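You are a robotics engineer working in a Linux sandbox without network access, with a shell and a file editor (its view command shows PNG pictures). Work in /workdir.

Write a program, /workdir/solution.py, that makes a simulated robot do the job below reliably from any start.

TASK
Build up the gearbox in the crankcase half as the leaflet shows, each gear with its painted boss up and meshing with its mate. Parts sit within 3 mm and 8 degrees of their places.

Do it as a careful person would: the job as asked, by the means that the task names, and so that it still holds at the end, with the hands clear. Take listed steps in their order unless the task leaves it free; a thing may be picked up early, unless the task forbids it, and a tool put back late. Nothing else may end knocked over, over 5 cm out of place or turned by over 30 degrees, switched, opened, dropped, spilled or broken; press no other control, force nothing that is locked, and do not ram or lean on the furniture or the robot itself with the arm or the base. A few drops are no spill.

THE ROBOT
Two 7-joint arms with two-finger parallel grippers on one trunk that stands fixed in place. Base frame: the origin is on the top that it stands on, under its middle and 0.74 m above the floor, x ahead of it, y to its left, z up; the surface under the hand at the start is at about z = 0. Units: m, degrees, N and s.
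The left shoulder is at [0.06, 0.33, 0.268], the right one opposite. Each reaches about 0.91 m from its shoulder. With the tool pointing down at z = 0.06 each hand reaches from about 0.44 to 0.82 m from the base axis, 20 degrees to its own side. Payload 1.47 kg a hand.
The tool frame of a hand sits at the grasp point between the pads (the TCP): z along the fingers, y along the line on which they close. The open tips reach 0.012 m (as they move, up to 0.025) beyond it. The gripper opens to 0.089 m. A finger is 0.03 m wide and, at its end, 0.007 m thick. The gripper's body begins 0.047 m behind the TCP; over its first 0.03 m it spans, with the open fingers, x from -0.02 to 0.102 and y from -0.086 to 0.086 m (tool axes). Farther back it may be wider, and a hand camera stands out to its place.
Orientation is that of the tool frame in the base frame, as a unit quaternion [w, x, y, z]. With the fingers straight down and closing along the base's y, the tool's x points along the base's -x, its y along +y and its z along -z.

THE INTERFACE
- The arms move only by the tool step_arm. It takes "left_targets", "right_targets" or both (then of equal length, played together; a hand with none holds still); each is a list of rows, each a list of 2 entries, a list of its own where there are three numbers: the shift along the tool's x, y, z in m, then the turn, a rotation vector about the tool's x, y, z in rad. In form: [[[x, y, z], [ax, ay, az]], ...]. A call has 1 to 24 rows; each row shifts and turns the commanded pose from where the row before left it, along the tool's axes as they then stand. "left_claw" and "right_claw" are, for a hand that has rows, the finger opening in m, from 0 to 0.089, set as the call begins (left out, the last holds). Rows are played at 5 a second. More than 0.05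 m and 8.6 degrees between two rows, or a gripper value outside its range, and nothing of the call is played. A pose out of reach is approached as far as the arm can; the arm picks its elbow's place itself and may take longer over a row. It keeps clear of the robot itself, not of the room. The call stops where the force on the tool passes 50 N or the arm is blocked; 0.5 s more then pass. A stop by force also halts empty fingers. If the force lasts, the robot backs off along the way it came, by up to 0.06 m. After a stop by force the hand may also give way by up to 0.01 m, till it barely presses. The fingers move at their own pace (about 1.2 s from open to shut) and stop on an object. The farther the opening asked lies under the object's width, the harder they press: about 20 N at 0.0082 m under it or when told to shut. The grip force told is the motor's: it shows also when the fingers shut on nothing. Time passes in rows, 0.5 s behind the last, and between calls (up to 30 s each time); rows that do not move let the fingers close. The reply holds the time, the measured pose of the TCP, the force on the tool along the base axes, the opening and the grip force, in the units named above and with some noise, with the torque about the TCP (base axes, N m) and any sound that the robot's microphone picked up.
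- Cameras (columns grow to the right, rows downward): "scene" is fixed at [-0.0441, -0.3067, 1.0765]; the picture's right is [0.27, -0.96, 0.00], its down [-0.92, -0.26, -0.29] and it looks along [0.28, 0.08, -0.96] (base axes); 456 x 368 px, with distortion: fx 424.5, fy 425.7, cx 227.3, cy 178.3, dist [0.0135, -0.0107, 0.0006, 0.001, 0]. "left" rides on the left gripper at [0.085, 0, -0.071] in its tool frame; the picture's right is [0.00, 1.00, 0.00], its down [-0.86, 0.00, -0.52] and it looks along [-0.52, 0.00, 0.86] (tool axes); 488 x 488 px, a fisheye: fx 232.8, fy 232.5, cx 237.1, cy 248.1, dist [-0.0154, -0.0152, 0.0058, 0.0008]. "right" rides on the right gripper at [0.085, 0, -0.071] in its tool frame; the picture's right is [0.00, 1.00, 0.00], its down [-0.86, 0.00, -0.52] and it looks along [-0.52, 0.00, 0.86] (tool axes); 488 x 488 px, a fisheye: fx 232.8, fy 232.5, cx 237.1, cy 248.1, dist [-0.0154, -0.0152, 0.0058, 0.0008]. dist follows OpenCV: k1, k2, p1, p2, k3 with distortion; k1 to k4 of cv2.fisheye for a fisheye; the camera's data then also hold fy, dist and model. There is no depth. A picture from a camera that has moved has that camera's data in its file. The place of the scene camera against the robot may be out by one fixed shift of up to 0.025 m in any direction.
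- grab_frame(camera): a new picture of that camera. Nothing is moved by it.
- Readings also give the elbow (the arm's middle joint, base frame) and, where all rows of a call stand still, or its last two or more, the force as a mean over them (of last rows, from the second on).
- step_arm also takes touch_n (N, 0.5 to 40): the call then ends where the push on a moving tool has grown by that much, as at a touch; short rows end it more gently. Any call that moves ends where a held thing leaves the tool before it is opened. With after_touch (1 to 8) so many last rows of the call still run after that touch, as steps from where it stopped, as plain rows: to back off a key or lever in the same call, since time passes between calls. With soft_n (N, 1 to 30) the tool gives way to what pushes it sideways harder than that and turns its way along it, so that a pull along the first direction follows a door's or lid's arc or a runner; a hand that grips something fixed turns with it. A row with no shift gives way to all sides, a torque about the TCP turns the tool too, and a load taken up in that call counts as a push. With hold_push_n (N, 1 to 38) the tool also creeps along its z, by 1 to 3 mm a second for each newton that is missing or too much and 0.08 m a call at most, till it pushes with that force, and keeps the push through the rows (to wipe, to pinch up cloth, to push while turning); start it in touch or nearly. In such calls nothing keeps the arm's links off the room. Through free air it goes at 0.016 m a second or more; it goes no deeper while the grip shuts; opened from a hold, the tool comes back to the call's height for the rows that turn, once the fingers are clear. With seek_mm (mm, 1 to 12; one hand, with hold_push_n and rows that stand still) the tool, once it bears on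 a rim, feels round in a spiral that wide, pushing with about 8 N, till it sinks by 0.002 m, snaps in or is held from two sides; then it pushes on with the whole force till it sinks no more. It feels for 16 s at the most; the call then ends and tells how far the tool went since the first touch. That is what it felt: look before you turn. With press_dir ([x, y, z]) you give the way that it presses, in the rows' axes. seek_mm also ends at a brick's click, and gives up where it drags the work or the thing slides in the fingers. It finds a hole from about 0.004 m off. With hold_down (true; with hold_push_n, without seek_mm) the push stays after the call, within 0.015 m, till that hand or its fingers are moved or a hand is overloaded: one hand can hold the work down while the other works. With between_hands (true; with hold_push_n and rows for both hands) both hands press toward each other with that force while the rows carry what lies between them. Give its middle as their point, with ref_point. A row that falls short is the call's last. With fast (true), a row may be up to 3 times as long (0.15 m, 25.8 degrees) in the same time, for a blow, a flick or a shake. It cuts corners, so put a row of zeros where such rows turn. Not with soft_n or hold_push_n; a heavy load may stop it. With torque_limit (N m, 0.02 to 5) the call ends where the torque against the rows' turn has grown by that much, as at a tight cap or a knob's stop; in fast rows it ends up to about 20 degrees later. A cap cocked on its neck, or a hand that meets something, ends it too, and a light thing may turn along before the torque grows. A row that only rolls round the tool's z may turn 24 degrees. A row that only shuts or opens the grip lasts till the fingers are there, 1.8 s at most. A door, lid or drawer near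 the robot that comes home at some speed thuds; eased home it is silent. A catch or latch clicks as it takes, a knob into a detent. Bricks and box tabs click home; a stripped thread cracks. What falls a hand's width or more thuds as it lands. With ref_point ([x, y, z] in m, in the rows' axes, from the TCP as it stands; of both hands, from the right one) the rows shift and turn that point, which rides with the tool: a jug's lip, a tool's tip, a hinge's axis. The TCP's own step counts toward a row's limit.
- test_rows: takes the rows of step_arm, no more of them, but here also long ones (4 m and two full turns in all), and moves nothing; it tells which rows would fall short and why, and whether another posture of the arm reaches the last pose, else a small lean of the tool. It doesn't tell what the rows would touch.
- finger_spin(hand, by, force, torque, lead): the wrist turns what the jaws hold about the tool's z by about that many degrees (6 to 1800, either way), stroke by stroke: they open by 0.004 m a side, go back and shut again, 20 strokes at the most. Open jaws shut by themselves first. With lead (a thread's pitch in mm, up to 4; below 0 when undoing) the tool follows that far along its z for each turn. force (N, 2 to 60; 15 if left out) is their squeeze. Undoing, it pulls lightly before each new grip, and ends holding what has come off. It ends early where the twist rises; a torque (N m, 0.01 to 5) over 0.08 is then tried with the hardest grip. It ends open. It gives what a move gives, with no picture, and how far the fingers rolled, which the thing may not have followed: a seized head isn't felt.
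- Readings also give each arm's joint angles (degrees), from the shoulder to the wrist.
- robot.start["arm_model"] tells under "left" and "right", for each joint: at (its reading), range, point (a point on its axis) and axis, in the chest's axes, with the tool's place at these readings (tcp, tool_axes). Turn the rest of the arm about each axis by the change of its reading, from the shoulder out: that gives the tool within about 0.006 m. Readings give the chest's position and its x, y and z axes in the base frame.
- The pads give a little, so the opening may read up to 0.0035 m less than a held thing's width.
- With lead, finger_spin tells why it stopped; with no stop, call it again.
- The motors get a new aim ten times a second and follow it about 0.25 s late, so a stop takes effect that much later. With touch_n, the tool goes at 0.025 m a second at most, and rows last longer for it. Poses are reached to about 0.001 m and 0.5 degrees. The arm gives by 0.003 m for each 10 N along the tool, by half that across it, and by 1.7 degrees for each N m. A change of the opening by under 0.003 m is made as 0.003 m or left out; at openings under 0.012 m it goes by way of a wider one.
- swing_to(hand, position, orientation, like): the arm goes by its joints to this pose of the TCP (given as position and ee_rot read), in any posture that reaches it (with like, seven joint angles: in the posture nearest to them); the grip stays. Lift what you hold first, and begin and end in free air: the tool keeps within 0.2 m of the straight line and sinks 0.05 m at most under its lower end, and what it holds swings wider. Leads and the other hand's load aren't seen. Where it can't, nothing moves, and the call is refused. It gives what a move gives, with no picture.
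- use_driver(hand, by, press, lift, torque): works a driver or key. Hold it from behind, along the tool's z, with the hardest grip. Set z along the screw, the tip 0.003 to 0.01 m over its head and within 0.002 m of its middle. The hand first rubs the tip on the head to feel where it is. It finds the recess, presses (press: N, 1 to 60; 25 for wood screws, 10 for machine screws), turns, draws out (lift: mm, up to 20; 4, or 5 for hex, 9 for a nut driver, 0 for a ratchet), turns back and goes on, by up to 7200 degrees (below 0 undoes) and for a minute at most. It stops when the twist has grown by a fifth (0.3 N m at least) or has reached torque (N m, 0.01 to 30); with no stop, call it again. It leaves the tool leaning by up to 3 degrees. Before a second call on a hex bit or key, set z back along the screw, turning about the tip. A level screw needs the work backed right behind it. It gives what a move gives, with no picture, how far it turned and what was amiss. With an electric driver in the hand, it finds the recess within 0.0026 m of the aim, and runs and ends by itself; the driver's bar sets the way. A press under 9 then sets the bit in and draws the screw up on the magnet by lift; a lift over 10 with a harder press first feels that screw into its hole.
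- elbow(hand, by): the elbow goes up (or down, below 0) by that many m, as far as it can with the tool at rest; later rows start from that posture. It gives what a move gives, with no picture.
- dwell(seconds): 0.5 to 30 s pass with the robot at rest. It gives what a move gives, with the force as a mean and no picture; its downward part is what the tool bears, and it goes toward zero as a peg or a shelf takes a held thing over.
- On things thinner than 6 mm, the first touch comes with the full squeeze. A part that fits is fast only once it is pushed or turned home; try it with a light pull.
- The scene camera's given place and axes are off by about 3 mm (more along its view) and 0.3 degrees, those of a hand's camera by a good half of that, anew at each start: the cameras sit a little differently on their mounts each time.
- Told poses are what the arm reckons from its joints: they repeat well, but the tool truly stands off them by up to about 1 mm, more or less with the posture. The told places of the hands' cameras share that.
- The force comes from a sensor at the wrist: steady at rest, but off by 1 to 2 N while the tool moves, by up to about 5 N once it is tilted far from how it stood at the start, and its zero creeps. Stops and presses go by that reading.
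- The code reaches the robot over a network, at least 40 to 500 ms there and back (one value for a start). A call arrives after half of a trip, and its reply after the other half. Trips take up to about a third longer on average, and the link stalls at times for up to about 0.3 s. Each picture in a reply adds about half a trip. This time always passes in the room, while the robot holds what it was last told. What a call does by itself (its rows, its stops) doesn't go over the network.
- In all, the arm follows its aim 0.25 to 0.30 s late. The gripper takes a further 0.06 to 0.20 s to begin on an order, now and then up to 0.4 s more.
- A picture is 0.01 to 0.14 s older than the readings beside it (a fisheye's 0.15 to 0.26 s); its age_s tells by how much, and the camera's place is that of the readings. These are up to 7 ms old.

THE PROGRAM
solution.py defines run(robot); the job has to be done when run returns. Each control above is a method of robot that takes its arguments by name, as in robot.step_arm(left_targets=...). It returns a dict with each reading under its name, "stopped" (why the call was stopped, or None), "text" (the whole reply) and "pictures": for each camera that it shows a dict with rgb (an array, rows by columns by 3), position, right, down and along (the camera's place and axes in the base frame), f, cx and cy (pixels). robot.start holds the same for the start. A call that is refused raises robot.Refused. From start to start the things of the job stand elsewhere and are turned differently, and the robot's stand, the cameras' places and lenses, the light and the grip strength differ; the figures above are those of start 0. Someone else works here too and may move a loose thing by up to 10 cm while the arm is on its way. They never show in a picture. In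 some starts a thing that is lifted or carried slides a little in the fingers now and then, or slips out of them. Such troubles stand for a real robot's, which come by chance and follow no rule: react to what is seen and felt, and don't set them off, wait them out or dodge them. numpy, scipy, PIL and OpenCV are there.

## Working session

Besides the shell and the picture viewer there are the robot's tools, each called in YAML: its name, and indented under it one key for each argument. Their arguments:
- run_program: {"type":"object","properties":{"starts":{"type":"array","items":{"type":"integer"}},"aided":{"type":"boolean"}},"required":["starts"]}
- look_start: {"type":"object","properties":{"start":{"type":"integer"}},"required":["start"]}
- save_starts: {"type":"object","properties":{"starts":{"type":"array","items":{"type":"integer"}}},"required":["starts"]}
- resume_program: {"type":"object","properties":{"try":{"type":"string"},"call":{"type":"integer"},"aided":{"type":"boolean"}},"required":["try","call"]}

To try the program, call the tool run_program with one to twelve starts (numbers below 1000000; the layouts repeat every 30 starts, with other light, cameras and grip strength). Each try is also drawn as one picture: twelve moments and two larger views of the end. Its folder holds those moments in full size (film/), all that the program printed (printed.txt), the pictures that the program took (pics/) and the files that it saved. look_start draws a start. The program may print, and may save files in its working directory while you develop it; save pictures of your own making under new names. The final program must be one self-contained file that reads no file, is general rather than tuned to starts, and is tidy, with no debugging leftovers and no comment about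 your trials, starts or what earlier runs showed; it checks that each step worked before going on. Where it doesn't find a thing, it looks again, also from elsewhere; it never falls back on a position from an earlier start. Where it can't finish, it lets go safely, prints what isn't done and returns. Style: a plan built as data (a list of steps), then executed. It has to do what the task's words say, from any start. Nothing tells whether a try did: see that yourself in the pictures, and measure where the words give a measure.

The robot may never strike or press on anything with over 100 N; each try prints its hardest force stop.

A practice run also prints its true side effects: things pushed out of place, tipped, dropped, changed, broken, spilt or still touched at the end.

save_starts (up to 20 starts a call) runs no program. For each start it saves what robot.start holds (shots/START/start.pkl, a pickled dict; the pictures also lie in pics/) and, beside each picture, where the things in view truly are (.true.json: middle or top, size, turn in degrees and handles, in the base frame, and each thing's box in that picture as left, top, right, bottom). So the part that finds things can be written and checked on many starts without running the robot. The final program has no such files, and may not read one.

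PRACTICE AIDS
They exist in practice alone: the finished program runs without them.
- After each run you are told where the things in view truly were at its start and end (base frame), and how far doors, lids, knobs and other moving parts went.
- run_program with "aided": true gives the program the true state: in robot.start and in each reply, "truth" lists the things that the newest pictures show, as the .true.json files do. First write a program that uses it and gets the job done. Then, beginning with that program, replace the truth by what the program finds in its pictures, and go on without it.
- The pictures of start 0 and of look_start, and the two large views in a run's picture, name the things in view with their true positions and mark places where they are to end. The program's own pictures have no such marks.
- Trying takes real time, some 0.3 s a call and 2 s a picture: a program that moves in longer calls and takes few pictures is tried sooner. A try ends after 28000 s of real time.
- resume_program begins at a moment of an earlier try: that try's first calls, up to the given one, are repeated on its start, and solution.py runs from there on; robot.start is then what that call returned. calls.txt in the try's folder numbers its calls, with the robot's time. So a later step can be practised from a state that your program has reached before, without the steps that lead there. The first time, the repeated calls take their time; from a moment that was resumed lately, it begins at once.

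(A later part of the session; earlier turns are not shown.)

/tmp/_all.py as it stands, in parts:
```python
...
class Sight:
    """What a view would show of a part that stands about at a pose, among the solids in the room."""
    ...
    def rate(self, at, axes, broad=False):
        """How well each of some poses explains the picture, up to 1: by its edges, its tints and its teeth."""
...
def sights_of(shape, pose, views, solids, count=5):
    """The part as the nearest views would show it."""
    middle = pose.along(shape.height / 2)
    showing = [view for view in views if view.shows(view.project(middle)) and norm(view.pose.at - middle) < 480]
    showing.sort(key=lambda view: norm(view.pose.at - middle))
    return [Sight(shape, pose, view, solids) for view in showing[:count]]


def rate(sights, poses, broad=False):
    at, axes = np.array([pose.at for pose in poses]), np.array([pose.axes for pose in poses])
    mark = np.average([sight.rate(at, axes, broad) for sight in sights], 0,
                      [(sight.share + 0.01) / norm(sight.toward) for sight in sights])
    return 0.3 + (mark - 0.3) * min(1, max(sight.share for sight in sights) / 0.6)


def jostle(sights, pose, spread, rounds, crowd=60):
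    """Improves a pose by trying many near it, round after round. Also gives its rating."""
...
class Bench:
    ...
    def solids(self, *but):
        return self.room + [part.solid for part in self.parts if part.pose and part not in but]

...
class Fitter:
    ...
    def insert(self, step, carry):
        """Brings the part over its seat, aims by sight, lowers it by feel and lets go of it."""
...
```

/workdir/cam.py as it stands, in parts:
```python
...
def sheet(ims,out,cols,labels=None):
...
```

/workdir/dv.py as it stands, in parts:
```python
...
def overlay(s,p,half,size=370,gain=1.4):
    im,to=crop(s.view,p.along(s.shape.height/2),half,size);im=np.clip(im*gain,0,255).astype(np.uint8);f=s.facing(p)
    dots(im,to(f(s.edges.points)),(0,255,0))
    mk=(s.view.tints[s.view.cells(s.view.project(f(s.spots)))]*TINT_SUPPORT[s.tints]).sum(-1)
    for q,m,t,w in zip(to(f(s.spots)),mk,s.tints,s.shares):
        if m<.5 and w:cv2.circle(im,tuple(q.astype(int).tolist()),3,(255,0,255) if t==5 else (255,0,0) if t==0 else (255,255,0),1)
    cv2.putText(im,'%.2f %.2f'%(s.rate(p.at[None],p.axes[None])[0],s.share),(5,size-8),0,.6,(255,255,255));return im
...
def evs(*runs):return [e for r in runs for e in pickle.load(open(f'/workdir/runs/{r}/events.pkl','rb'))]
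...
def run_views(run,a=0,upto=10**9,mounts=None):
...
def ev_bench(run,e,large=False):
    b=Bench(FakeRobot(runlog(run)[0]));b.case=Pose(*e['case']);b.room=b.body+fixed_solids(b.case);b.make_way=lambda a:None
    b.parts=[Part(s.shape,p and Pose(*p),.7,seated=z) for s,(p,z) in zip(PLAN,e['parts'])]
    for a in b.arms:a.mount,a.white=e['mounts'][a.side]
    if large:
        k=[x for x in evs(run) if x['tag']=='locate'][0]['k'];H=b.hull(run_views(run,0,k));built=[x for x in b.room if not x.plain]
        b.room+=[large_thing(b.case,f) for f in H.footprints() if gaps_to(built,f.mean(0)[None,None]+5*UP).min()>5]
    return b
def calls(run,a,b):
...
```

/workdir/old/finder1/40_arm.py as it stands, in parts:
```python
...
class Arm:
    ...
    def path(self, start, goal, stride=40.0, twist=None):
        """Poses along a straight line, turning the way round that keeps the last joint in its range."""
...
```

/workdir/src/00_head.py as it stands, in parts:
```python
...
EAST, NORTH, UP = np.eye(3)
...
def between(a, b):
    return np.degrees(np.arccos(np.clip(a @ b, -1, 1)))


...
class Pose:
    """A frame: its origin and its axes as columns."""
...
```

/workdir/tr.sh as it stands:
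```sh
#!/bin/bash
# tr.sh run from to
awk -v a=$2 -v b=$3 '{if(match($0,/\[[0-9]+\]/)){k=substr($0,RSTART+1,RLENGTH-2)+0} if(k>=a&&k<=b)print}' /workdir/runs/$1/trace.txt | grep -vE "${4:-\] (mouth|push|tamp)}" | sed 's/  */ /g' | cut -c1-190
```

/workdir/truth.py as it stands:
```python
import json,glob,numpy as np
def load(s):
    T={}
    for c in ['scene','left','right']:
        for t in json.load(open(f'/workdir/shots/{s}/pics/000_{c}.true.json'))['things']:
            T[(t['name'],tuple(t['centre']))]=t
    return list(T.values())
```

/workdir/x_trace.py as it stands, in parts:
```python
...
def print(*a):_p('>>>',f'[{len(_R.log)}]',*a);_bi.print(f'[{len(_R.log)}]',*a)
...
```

```bash
cd /workdir && ./tr.sh 024_start5 576 650 '\] (mouth|push|tamp|down)'; echo ...; ./tr.sh 024_start5 678 948 '\] (mouth|push|tamp|down|seat)'
```

```text
>>> [577] lay shaft's thrust washer: it slipped out of the fingers
 [586] locate thrust washer 0.77 [240. 65. 25.] t90 true d[ -78.8 -82.2 -102.6] t0
== [587] carry t1258 thrust washer ASIDE [-129. -48. 25.] t90 left cost 11.6 grip w6,29.0,270,2.3,0 at [-78. -82. 25.] lean 0 tilt 90 twist -114>-105
 [592] inspect [3.4 9.1 0. ] tilt 90.0 score 0.78 0.35 was 0.77 true d[ -75.4 -73.1 -102.6] t0
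>>> [592] lay shaft's thrust washer: it is not where it was
 [604] locate thrust washer 0.78 [404. 199. 27.] t65 true d[ 80.7 -59.6 -18.9] t41
== [605] carry t1314 thrust washer ASIDE [ 22. -212. 12.] t0 right cost 18.1 grip w27,0.8,65,-0.1,180 at [85. 52. 27.] lean 27 tilt 65 twist 5>88
 [608] review thrust washer 0.29/0.78
>>> [608] lay shaft's thrust washer: something is not where it was
 [619] locate thrust washer 0.81 [228. 98. 39.] t67 true d[-90.5 -48.6 -89.4] t0
== [622] carry t1369 thrust washer seat right cost 4.7 grip w27,-2.0,30,0.0,180 at [-90. -49. 39.] lean 37 tilt 67 twist 96>33
 [628] inspect [ -2.3 -0.4 -13.2] tilt 90.0 score 0.37 0.30 was 0.81 true d[ -92.8 -49.1 -102.6] t0
>>> [628] lay shaft's thrust washer: it is not where it was
 [640] locate thrust washer 0.85 [367. 287. 20.] t62 true d[ 44.4 27.6 -25.7] t41
== [643] carry t1432 thrust washer ASIDE [ 6. -213. 25.] t90 left cost 8.6 grip w27,25.2,290,11.7,180 at [ 49. 140. 20.] lean 8 tilt 62 twist -107>-75
 [647] inspect [ 4.2 -3. 5.1] tilt 90.0 score 0.51 0.44 was 0.85 true d[ 48.6 24.6 -20.6] t41
>>> [647] lay shaft's thrust washer: it lies otherwise than it seemed
>>> [647] GAVE UP lay shaft's thrust washer
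== [649] carry t1443 shift drum seat left cost 0.3 grip w34,48.0,0,15.0,0 at [-67. 322. 58.] lean 0 tilt 0 twist 3>27
...
>>> [679] kick start spindle: it slipped out of the fingers
 [696] locate MISSING kick start spindle
 [714] in case kick start spindle 0.53 [ 30. -104. 59.] t71 true d[ 0.8 -0.7 0.5] t69
== [718] carry t1614 kick start spindle seat left cost 4.3 grip w14,54.0,45,10.0,180 at [ 30. -104. 59.] lean 26 tilt 71 twist -1>73
 [723] inspect [-0.7 0.1 -0.3] tilt 67.8 score 0.58 0.65 was 0.53 true d[ 0.1 -0.6 0.2] t69
 [726] closed gap 14.0 force 21.0 off [-0.5 -0. -0.5]
 [731] held [ 4.4 -0.1 2.5] tilt 11.0 sc 0.50 true d[-0.8 0.2 1.3] t11
 [733] held [-0.4 -0. 0.9] tilt 0.7 sc 0.50 true d[-0.9 0.1 0.2] t1
== [743] carry t1659 dowel seat left cost 3.0 grip w10,12.0,0,15.0,0 at [ 75. -301. 22.] lean 0 tilt 0 twist -0>1
 [747] inspect [-1.9 -1.1 -0. ] tilt 0.0 score 0.76 0.80 was 0.59 
 [750] closed gap 10.1 force 24.1 off [-0.5 -0.1 -0. ]
 snd 753 heard: thud
 FORCED DROP far dowel [ 91. 46. 163.]
>>> [754] far dowel: it slipped out of the fingers
 [762] review thrust washer 0.47/0.51
 [762] locate dowel 0.70 [467. 169. 5.] t90 
== [763] carry t1700 dowel seat left cost 3.4 grip w10,12.0,0,15.0,0 at [ -92. -212. 22.] lean 0 tilt 0 twist 69>1
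 [768] inspect [0.4 0. 0. ] tilt 0.0 score 0.83 0.87 was 0.63 
 [771] closed gap 10.1 force 23.8 off [-0.7 1. -0.6]
 [774] held [0.2 0. 0.3] tilt 0.0 sc 0.55 
== [786] carry t1754 dowel ASIDE [ 42. -211. 17.] t90 right cost 14.9 grip w10,23.7,270,1.9,180 at [149. 22. 5.] lean 0 tilt 90 twist 126>136
 [789] review thrust washer 0.45/0.51
 [791] inspect [-0.1 0.2 0. ] tilt 90.0 score 0.73 0.76 was 0.70 
>>> [794] near dowel: the fingers met something
>>> [794] near dowel: no grip on it is in reach
 [806] review thrust washer 0.44/0.51
 [806] locate dowel 0.63 [315. 283. 22.] t0 
>>> [806] near dowel: no grip on it is in reach
 [815] review thrust washer 0.46/0.51
 [815] locate dowel 0.68 [467. 169. 5.] t90 
== [817] carry t1846 dowel ASIDE [ 42. -211. 17.] t90 right cost 15.4 grip w10,22.3,270,1.6,180 at [149. 22. 5.] lean 0 tilt 90 twist 125>135
 [820] review thrust washer 0.43/0.51
 [823] inspect [ 0.4 0.2 -0. ] tilt 90.0 score 0.77 0.80 was 0.68 
 [826] closed gap 9.5 force 23.6 off [-0. 0. 1.3]
 [830] held [ 0.3 0. -0.8] tilt 0.9 sc 0.49 
== [836] carry t1880 dowel seat right cost 8.6 grip w10,12.5,90,-4.1,180 at [ 52. -211. 17.] lean 0 tilt 90 twist -43>82
 [840] inspect [0.6 0.4 0. ] tilt 90.0 score 0.73 0.75 was 0.77 
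 [843] closed gap 9.5 force 24.3 off [ 0.1 -0.2 0.7]
 FORCED DROP near dowel [-16. -96. 179.]
>>> [847] near dowel: it slipped out of the fingers
>>> [847] GAVE UP near dowel
== [849] carry t1911 oil strainer seat left cost 1.5 grip w44,25.0,0,15.0,0 at [-124. -227. 29.] lean 0 tilt 0 twist 71>44
 [855] inspect [-0.8 -0.3 0. ] tilt 0.0 score 0.83 0.85 was 0.70 true d[-0. -0.2 0. ] t0
 [858] closed gap 44.1 force 19.3 off [-1.3 0.6 -0.1]
 snd 862 heard: thud
 FORCED DROP oil strainer [-54. -94. 154.]
>>> [863] oil strainer: it slipped out of the fingers
 [875] locate oil strainer 0.80 [259. -49. 14.] t90 true d[ 1. -0.3 -0.5] t90
== [877] carry t1971 oil strainer ASIDE [ 50. -201. 15.] t90 right cost 4.9 grip w44,20.0,90,-1.6,0 at [ -59. -196. 14.] lean 0 tilt 90 twist -19>-5
 [883] inspect [-1. -0.1 0. ] tilt 90.0 score 0.90 0.91 was 0.80 true d[ 0. -0.4 -0.5] t90
 [886] closed gap 44.1 force 20.4 off [ 1.3 -0.9 0.6]
 [890] held [-0.2 0.1 1.3] tilt 3.7 sc 0.89 true d[-0.5 -0.7 -0.3] t93
== [897] carry t2005 oil strainer ASIDE [ 96. -291. 15.] t90 right cost 4.8 grip w44,20.0,90,-1.6,0 at [ 37. -212. 15.] lean 0 tilt 90 twist -5>10
 [902] inspect [ 0.1 0.4 -0. ] tilt 90.0 score 0.89 0.92 was 0.90 true d[ 0.1 -0.1 -0.5] t90
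 [905] closed gap 44.1 force 19.3 off [0.5 0.4 0.9]
 [908] held [-0.3 0.1 0.4] tilt 0.8 sc 0.89 true d[-0.4 -0.4 -0.7] t90
== [914] carry t2032 oil strainer ASIDE [ 50. -201. 15.] t90 right cost 4.8 grip w44,20.0,90,-1.6,0 at [ 83. -301. 15.] lean 0 tilt 90 twist 10>-5
 [918] inspect [ 0.1 0.1 -0. ] tilt 90.0 score 0.90 0.90 was 0.89 true d[ 0.1 0. -0.5] t90
 [921] closed gap 44.1 force 19.4 off [-0.2 0. 0.7]
 [924] held [-0.2 0.3 -0.2] tilt 0.1 sc 0.90 true d[-0.6 0. 0. ] t90
== [930] carry t2062 oil strainer ASIDE [ 96. -291. 15.] t90 right cost 4.8 grip w44,20.0,90,-1.6,0 at [ 37. -212. 15.] lean 0 tilt 90 twist -5>10
 [934] inspect [ 0.3 0.2 -0. ] tilt 90.0 score 0.89 0.91 was 0.90 true d[-0.7 -0.3 -0.5] t90
 [937] closed gap 44.1 force 18.7 off [0.3 0.3 0.8]
 [940] held [ 0. -0.1 0.8] tilt 0.4 sc 0.90 true d[-0.8 0. -0.6] t90
>>> [945] GAVE UP oil strainer
>>> [948] The gearbox is built up.
>>> [948] sim 2099 cpu 218
```

```bash
cd /workdir && export OMP_NUM_THREADS=1 OPENBLAS_NUM_THREADS=1; cat > _a.py <<'E'
from dv import *
run='024_start5';E=evs(run);ims=[]
for k in (586,619,640):
    e=[x for x in E if x['k']==k and x['tag']=='locate'][0];b=ev_bench(run,e);p=b.parts[e['i']]
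    V=run_views(run,k-12,k)[-4:];S=sights_of(p.shape,p.pose,V,b.solids(p));print(k,[(round(s.share,2),len(s.edges.points)) for s in S],rate(S,[p.pose]))
    old=sights_of(p.shape,p.pose,run_views(run,0,45),b.solids(p));print(' old',rate(old,[p.pose]),jostle(old,p.pose,(1,1,1,3,3,3),3)[1])
    ims+=[overlay(s,p.pose,35,300,1.1) for s in S]+[np.zeros((300,300,3),np.uint8)]*(4-len(S))
sheet(ims,'a',4)
E
python _a.py; python - <<'E'
import sys;sys.path.insert(0,'/workdir')
from dv import *
calls('024_start5',493,497)
E
```

```text
586 [(0.0, 0), (1.0, 74), (0.0, 0), (0.0, 0)] [0.76]
 old [0.72] 0.8191913899970198
619 [(1.0, 74), (0.61, 45), (0.0, 0)] [0.67]
 old [0.34] 0.5483326117201218
640 [(0.74, 55), (0.05, 4), (0.0, 0)] [0.87]
 old [0.47] 0.5003408132011631
493 l 17 t1082 [337.8 241.9 248.4] lean 84 side 42 F [ 0.1 -0.5 -0.6] M [-0.08 -0.01 -0.07] gap 33.6 J [  4  -2 -34 144  55 106  -9] {'left_claw': 0.0334} 
494 l 2 t1083 [327.4 167.5 240.5] lean 83 side 42 F [ 0.2 -0.1 -0.9] M [-0.12  0.   -0.08] gap 33.6 J [ 10  -9 -26 153  64  95  -6]  
495 l 4 t1085 [326.2 152.5 238.4] lean 83 side 42 F [1.6 0.5 0. ] M [-0.19 -0.01  0.03] gap 33.9 J [ 11 -10 -24 154  66  93  -6] {'touch_n': 4} 
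496 l 3 t1086 [326.7 152.6 238.5] lean 84 side 42 F [2.1 0.  2.1] M [-0.23  0.01  0.03] gap 33.6 J [ 11 -10 -25 154  67  94  -7] {'left_claw': 0.015399999999999999} 
497 l 3 t1088 [326.6 152.5 238.9] lean 84 side 42 F [-0.1 -0.8 -1. ] M [-0.11  0.01 -0.05] gap 42.7 J [ 11 -10 -25 154  67  94  -7] {'left_claw': 0.0426} 
```

View /workdir/v/a.png

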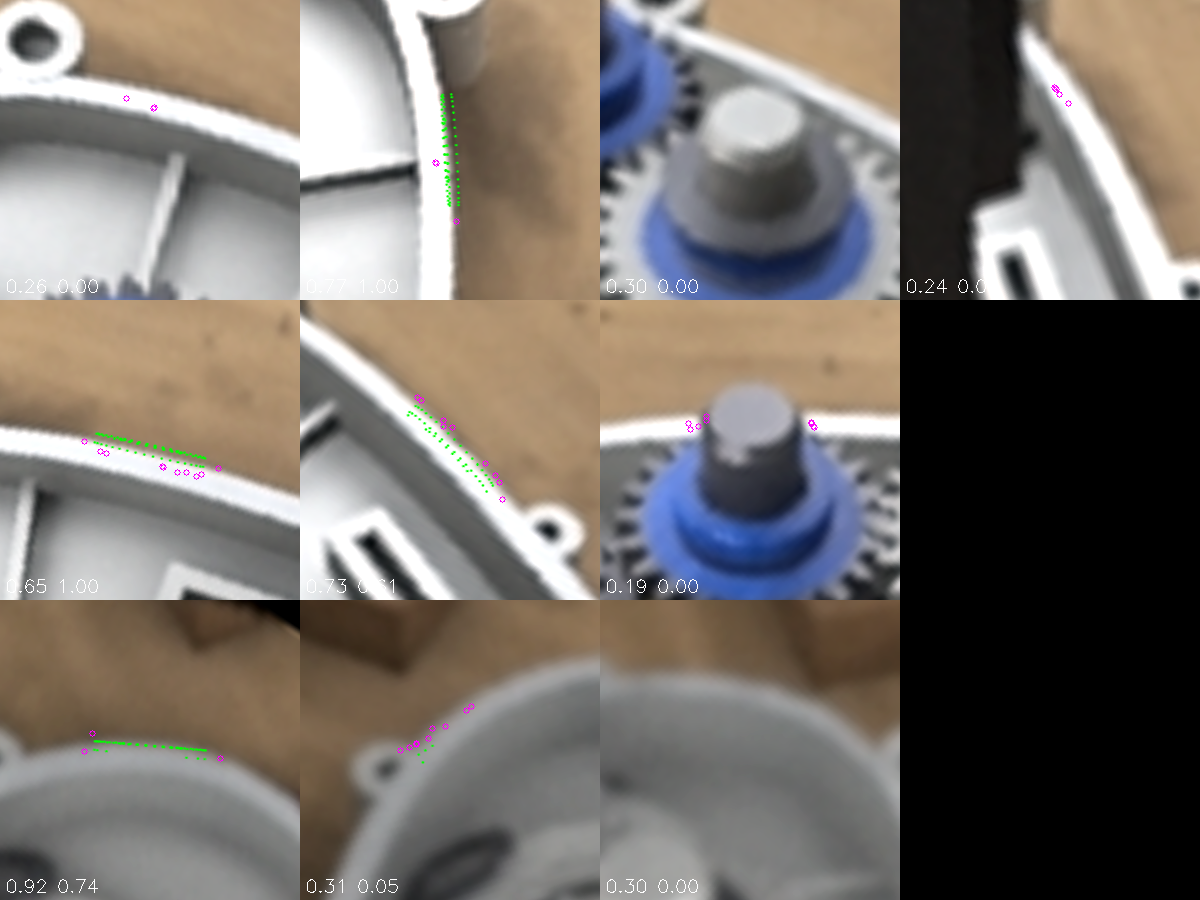

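```bash
cd /workdir && export OMP_NUM_THREADS=1 OPENBLAS_NUM_THREADS=1; cat > _a.py <<'E'
from dv import *
ims=[]
run='024_start17';E=evs(run)
e=[x for x in E if x['k']==346 and x['tag']=='inspect'][0];b=ev_bench(run,e);p=b.parts[e['i']]
V=run_views(run,322,346);S=sights_of(p.shape,p.pose,V,b.solids(p),8)
ims+=[overlay(s,p.pose,45,300,1.1) for s in S[:5]]
run='024_start5';E=evs(run)
for k in(490,517,501):
    e=[x for x in E if x['k']==k and x['tag']=='held'][0];b=ev_bench(run,e);p=b.parts[e['i']];q=Pose(*e['pose'])
    v=run_views(run,k,k)[-1];ims.append(overlay(Sight(p.shape,q,v,b.solids(p)),q,40,300,1.1))
sheet(ims,'a',4)
E
python _a.py
```

```text
(no output)
```

View /workdir/v/a.png

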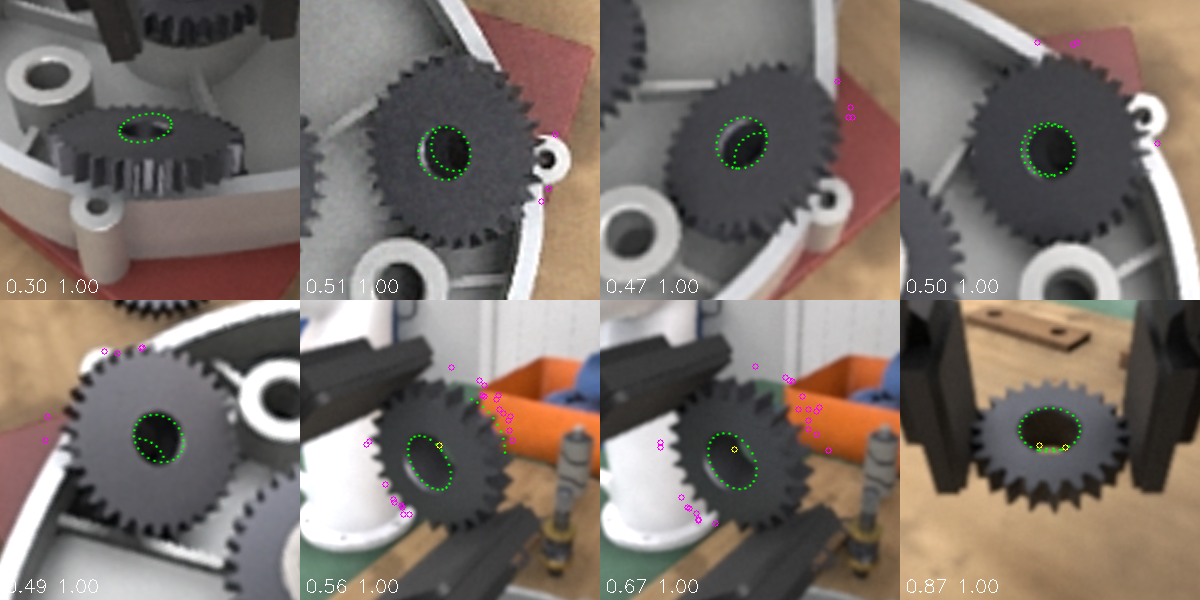

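```bash
cd /workdir && export OMP_NUM_THREADS=1 OPENBLAS_NUM_THREADS=1; cat > _a.py <<'E'
from dv import *
run='024_start17';E=evs(run)
e=[x for x in E if x['k']==346 and x['tag']=='inspect'][0];b=ev_bench(run,e);p=b.parts[e['i']];so=b.solids(p)
V=run_views(run,322,346);print([v.k for v in V])
for VV in (V[-8:-2],V[-2:]):
  S=sights_of(p.shape,p.pose,VV,so)
  for sp,r,c in(((2,2,2,4,4,4),4,60),((2,2,2,8,8,8),4,60),((1.7,1.7,1.7,8,8,8),6,100),((2,2,2,8,8,8),7,120),((1.5,1.5,1.5,6,6,6),6,200)):
    o=[];t=time.time()
    for _ in range(8):
        q,s=jostle(S,p.pose,sp,r,c);o.append(f'{between(q.axis,UP):.0f}/{s:.2f}')
    print(sp,r,c,*o,round((time.time()-t)/8,2))
E
python _a.py
```

```text
[322, 325, 327, 329, 333, 335, 338, 344, 346]
(2, 2, 2, 4, 4, 4) 4 60 159/0.57 160/0.57 160/0.56 157/0.57 160/0.57 159/0.58 159/0.57 157/0.59 0.1
(2, 2, 2, 8, 8, 8) 4 60 160/0.57 154/0.61 158/0.57 158/0.58 159/0.58 153/0.61 154/0.61 156/0.60 0.03
(1.7, 1.7, 1.7, 8, 8, 8) 6 100 158/0.58 156/0.60 155/0.61 153/0.62 157/0.58 155/0.62 155/0.61 155/0.59 0.08
(2, 2, 2, 8, 8, 8) 7 120 154/0.61 154/0.61 155/0.61 154/0.61 154/0.61 154/0.61 155/0.60 154/0.61 0.1
(1.5, 1.5, 1.5, 6, 6, 6) 6 200 155/0.60 155/0.60 156/0.61 156/0.61 154/0.61 157/0.58 155/0.61 154/0.61 0.14
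(2, 2, 2, 4, 4, 4) 4 60 166/0.43 167/0.43 167/0.43 165/0.40 161/0.38 167/0.42 160/0.36 163/0.38 0.04
(2, 2, 2, 8, 8, 8) 4 60 152/0.43 167/0.44 169/0.42 161/0.38 167/0.43 162/0.38 165/0.42 150/0.50 0.01
(1.7, 1.7, 1.7, 8, 8, 8) 6 100 168/0.44 168/0.44 150/0.49 166/0.43 169/0.45 168/0.44 168/0.44 166/0.44 0.03
(2, 2, 2, 8, 8, 8) 7 120 168/0.44 151/0.47 168/0.45 168/0.44 148/0.54 148/0.53 167/0.44 168/0.44 0.05
(1.5, 1.5, 1.5, 6, 6, 6) 6 200 165/0.43 167/0.44 168/0.45 152/0.46 169/0.44 168/0.45 166/0.42 169/0.44 0.06
```

```bash
cd /workdir && ls && wc -l src/*.py && cat build.sh && cat src/00_head.py src/05_hand.py src/10_view.py
```

```text
__pycache__
_a.py
ba.py
ba1.py
bk.sh
build.sh
cal.pkl
cam.py
d3.py
dev_collect.py
devlib.py
drops.pkl
dv.py
ed.py
find.pkl
loc.pkl
mont.py
old
pics
rp.py
runs
shots
solution.py
src
start0
t24.pkl
t_c.py
t_case.py
t_col.py
t_conf.py
t_dim.py
t_drop.py
t_find.py
t_find_show.py
t_fix.py
t_fix2.py
t_fix3.py
t_h.py
t_held.py
t_lay.py
t_loc.py
t_ov.py
t_plan.py
t_rank.py
t_terms.py
tr.sh
truth.py
v
x_drop.py
x_phys.py
x_phys2.py
x_phys3.py
x_phys4.py
x_trace.py
   135 src/00_head.py
    42 src/05_hand.py
   107 src/10_view.py
    85 src/20_fit.py
   114 src/25_case.py
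   147 src/30_shapes.py
   104 src/32_room.py
   116 src/34_sight.py
   225 src/35_find.py
   141 src/40_arm.py
   230 src/50_grips.py
    66 src/60_plan.py
   231 src/70_bench.py
    82 src/75_choice.py
   311 src/80_job.py
  2136 total
#!/bin/bash
cd /workdir
if [ $# -gt 0 ]; then cat src/*.py "$@" > solution.py; else cat src/*.py | grep -v '^ *TRACE(' > solution.py; fi
python -m py_compile solution.py
"""Builds up the gearbox in the crankcase half, step by step as the leaflet shows.

Lengths are in mm and angles in degrees; places are in the robot's base frame unless said otherwise.
"""
import copy
import itertools
from collections import Counter
from dataclasses import dataclass, field, replace
from functools import cache, cached_property, reduce

import cv2
import numpy as np
from scipy import ndimage
from scipy.spatial.transform import Rotation

EAST, NORTH, UP = np.eye(3)


class Setback(Exception):
    """A step went wrong in a way that another attempt may mend. The blame counts against the grip that was tried."""

    def __init__(self, reason, blame=1.0):
        super().__init__(reason)
        self.blame = blame


# ---------------------------------------------------------------- geometry

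def vec(*values):
    return np.array(values, float)


def norm(v):
    return np.sqrt(np.einsum("...i,...i", v, v))


def unit(v):
    return v / (norm(v)[..., None] + 1e-12)


def wrap(angle):
    return (angle + 180) % 360 - 180


def azimuth(v):
    return np.degrees(np.arctan2(v[1], v[0]))


def heading(angle):
    return np.stack([np.cos(np.radians(angle)), np.sin(np.radians(angle)), 0 * angle], -1)


def between(a, b):
    return np.degrees(np.arccos(np.clip(a @ b, -1, 1)))


def turn(axis, angle=1.0):
    """The rotation about an axis by an angle, which the axis' length multiplies."""
    return Rotation.from_rotvec(np.radians(angle) * axis).as_matrix()


def turn_of(rotation):
    return Rotation.from_matrix(rotation).as_rotvec(degrees=True)


def swing(a, b):
    """The least rotation that takes one direction into another."""
    across = np.cross(a, b)
    if norm(across) < 1e-9:
        across = np.cross(a, EAST if abs(a[0]) < 0.9 else NORTH)
    return turn(unit(across), between(a, b))


def box_distance(points, low, high):
    beyond = np.maximum(low - points, points - high)
    return norm(np.maximum(beyond, 0)) + np.minimum(reduce(np.maximum, np.moveaxis(beyond, -1, 0)), 0)


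def outline_distance(points, outline):
    """How far points lie outside an outline that runs clockwise, seen from above."""
    flat, sides = points[..., None, :2] - outline, np.roll(outline, -1, 0) - outline
    share = np.clip((flat * sides).sum(-1) / (sides ** 2).sum(-1), 0, 1)
    across = flat - share[..., None] * sides
    nearest = norm(across).argmin(-1)[..., None]
    outward = across[..., 1] * sides[:, 0] - across[..., 0] * sides[:, 1]
    return np.take_along_axis(norm(across) * np.sign(outward), nearest, -1)[..., 0]


def corners_of(low, high):
    return np.array(list(itertools.product(*zip(low, high))))


@dataclass(eq=False)
class Pose:
    """A frame: its origin and its axes as columns."""
    at: np.ndarray
    axes: np.ndarray = field(default_factory=lambda: np.eye(3))

    @property
    def axis(self):
        return self.axes[:, 2]

    def __call__(self, points):
        return points @ self.axes.T + self.at

    def __mul__(self, other):
        return Pose(self(other.at), self.axes @ other.axes)

    def local(self, points):
        return (points - self.at) @ self.axes

    def inverse(self):
        return Pose(-self.at @ self.axes, self.axes.T)

    def shifted(self, by):
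        return Pose(self.at + by, self.axes)

    def turned(self, rotation, about):
        return Pose(about + rotation @ (self.at - about), rotation @ self.axes)

    def along(self, height):
        return self.at + height * self.axis


def upright_tool(at, camera_side):
    """The tool pointing down, with its camera standing out toward an azimuth."""
    return Pose(np.asarray(at, float), turn(UP, camera_side) @ np.diag([1.0, -1.0, -1.0]))


def lean_and_side(axes):
    """Splits a tool's orientation into its lean (a rotation vector) and its camera's azimuth."""
    lean = swing(-UP, axes[:, 2])
    return turn_of(lean), azimuth(lean.T @ axes[:, 0])




# ---------------------------------------------------------------- the gripper's shape

WIDE_OPEN = 89.0
CAMERA_BOXES = 2
WRIST = 247.0
WRIST_BOX = vec(-45, -45, -WRIST - 50), vec(45, 45, -230)


def tip_reach(opening):
    """How far the finger tips stand beyond the TCP: they swing on links."""
    return np.sqrt(55 ** 2 - (opening / 2 - 9) ** 2) - 29.7


def hand_boxes(opening):
    """The gripper as boxes in the tool's frame: the fingers first, the camera and its bracket last."""
    half, tip = opening / 2, tip_reach(opening)
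    finger = [((-15, half, tip - 12), (15, half + 7.5, tip)),
              ((-15, half, tip - 45), (15, half + 13, tip - 12)),
              ((-9, half + 3, tip - 68), (9, half + 35, tip - 42)),
              ((-9, 20, -100), (9, max(64, half + 43), tip - 60))]
    boxes = [box for (x0, y0, z0), (x1, y1, z1) in finger
             for box in (((x0, y0, z0), (x1, y1, z1)), ((x0, -y1, z0), (x1, -y0, z1)))]
    boxes += [((-21, -52, -80), (30, 52, -47)),
              ((-40, -52, -230), (40, 52, -80)),
              ((-60, -15, -127), (-30, 15, -78)),
              ((35, -12, -125), (90, 12, -90)),
              ((70, -14, -104), (108, 14, -62))]
    return np.array(boxes, float)


@cache
def hand_points(opening):
    """Points all over the gripper and the wrist, closer together on the fingers."""
    points = []
    for low, high in [*hand_boxes(opening), WRIST_BOX]:
        pitch = 5 if high[2] > -30 else 10 if high[2] > -200 else 30
        lines = [np.linspace(a, b, int(np.ceil((b - a) / pitch)) + 1) for a, b in zip(low, high)]
        grid = np.stack(np.meshgrid(*lines), -1).reshape(-1, 3)
        points.append(grid[box_distance(grid, low, high) > -0.1])
    return np.concatenate(points)
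# ---------------------------------------------------------------- cameras

CAMERA_IN_TOOL = vec(85, 0, -70.5)

# Each tint covers a stretch of the plane of log(red / green) and log(blue / green). The last two are background.
GREY, RED, YELLOW, BLUE, ORANGE, BACKGROUND = range(6)
TINT_STRETCHES = np.array([((0, 0.06), (0.05, -0.05)), ((0.42, -0.03), (1.2, -0.1)), ((0.1, -0.46), (0.2, -1.5)),
                           ((-0.07, 0.28), (-0.6, 0.75)), ((0.26, -0.12), (0.55, -0.42)),
                           ((0.17, -0.24), (0.26, -0.32)), ((-0.16, -0.11), (-0.35, -0.2))], np.float32)
TINT_WIDTHS = np.float32([0.08, 0.06, 0.06, 0.06, 0.04, 0.035, 0.035])
# How much each tint seen (columns) speaks for the one expected (rows). Bare steel may mirror wood or brass.
TINT_SUPPORT = np.float32([(1, -1, -0.4, -1, 0.2, 0.2), (0, 1, -1, -1, 0.5, 0), (0, -1, 1, -1, 0, 0.1),
                           (0, -1, -1, 1, -1, 0), (0, 0.5, -0.5, -1, 1, 0.1), (0, 0, 0, 0, 0.2, 1)])


class View:
    """A picture of a hand's fisheye camera, with the place from which it was taken."""

    def __init__(self, picture, tool, gap):
        self.smooth = cv2.GaussianBlur(np.asarray(picture["rgb"])[..., :3].astype(np.float32), (0, 0), 0.6)
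        axes = np.array([picture["right"], picture["down"], picture["along"]], float).T
        self.told = Pose(1000 * np.array(picture["position"], float), Rotation.from_matrix(axes).as_matrix())
        self.pose = self.told
        self.focal = vec(picture["f"], picture["fy"])
        self.centre = vec(picture["cx"], picture["cy"])
        self.lens = [float(k) for k in picture["dist"]]
        self.tool = tool
        self.gap = gap
        self.free = self.free_pixels()

    def free_pixels(self):
        """Where the picture shows the room rather than the lens' rim or the hand itself."""
        free = np.zeros(self.smooth.shape[:2], np.uint8)
        cv2.circle(free, tuple(self.centre.astype(int).tolist()), int(1.07 * self.focal[0]), 1, -1)
        for low, high in hand_boxes(self.gap)[:-CAMERA_BOXES]:
            corners = self.tool(corners_of(low, high))
            cv2.fillConvexPoly(free, cv2.convexHull(self.project(corners).astype(np.int32)), 0)
        return cv2.erode(free, np.ones((3, 3), np.uint8), borderValue=0) > 0

    @cached_property
    def tints(self):
        """For each pixel, how likely it is to be of each tint."""
        logs = np.log(self.smooth + 4)
        chroma = (logs[..., ::2] - logs[..., 1:2])[..., None, :] - TINT_STRETCHES[:, 0]
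        run = TINT_STRETCHES[:, 1] - TINT_STRETCHES[:, 0]
        share = np.clip((chroma * run).sum(-1) / (run ** 2).sum(-1), 0, 1)
        likeness = (1 + (norm(chroma - share[..., None] * run) / TINT_WIDTHS) ** 2) ** -2
        likeness[..., BACKGROUND] += likeness[..., -1]
        return likeness[..., :-1] / likeness[..., :-1].sum(-1, keepdims=True)

    @cached_property
    def grain(self):
        """For each pixel, the doubled angle across its edge, as a vector that is the longer the clearer the edge."""
        down, right = np.gradient(np.sqrt(self.smooth), axis=(0, 1))
        doubled = np.stack([(right ** 2 - down ** 2).mean(2), (2 * right * down).mean(2)], -1)
        energy = (right ** 2 + down ** 2).mean(2)
        return doubled / (0.6 * energy + 0.4 * cv2.dilate(energy, np.ones((5, 5), np.uint8)) + 0.02)[..., None]

    @cached_property
    def broad_grain(self):
        return 1.4 * cv2.GaussianBlur(self.grain, (0, 0), 2)

    def cells(self, pixels):
        """The rows and columns of the nearest pixels."""
        whole = np.clip(pixels + 0.5, 0, len(self.free) - 1).astype(np.intp)
        return whole[..., 1], whole[..., 0]

    def shows(self, pixels):
        return self.free[self.cells(pixels)]

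    def mounted(self, mount, white=1):
        """This view corrected for a colour cast and a mount: shift and turn in its own axes, shift in the base's."""
        view = copy.copy(self)
        view.smooth = self.smooth / np.float32(white)
        view.pose = (self.told * Pose(mount[:3], turn(mount[3:6]))).shifted(mount[6:])
        return view

    def against(self, former, level):
        """This view with all that it has in common with a former one, from about the same place, as background."""
        rays = self.rays()
        ground = self.pose.at + rays * (level - self.pose.at[2]) / np.minimum(rays[..., 2:], -0.1)
        ratio = np.log((self.smooth + 12) / (sample(former.smooth, former.project(ground)) + 12))
        ratio -= cv2.GaussianBlur(np.clip(ratio, -0.1, 0.1), (0, 0), 20)
        change = cv2.morphologyEx(cv2.GaussianBlur(norm(ratio), (0, 0), 1), cv2.MORPH_CLOSE, np.ones((5, 5), np.uint8))
        fresh = np.clip((change - 0.1) / 0.15, 0, 1)[..., None]
        view = copy.copy(self)
        view.tints = fresh * self.tints + (1 - fresh) * np.eye(BACKGROUND + 1, dtype=np.float32)[BACKGROUND]
        view.grain = self.grain * cv2.dilate(fresh, np.ones((3, 3), np.uint8))[..., None]
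        return view

    def rays(self):
        """The direction in which each pixel looks."""
        flat = (np.moveaxis(np.indices(self.free.shape)[::-1], 0, -1) - self.centre) / self.focal
        angle = norm(flat)[..., None]
        angle = angle / self.stretch(angle / self.stretch(angle))
        return np.dstack([unit(flat) * np.sin(angle), np.cos(angle)]) @ self.pose.axes.T

    def stretch(self, angle):
        square = angle * angle
        k1, k2, k3, k4 = self.lens
        return 1 + square * (k1 + square * (k2 + square * (k3 + square * k4)))

    def project(self, points):
        local = self.pose.local(points)
        off_axis = np.hypot(local[..., 0], local[..., 1]) + 1e-9
        angle = np.minimum(np.arctan2(off_axis, local[..., 2]), 1.5)
        return self.centre + self.focal * local[..., :2] * (angle * self.stretch(angle) / off_axis)[..., None]
```

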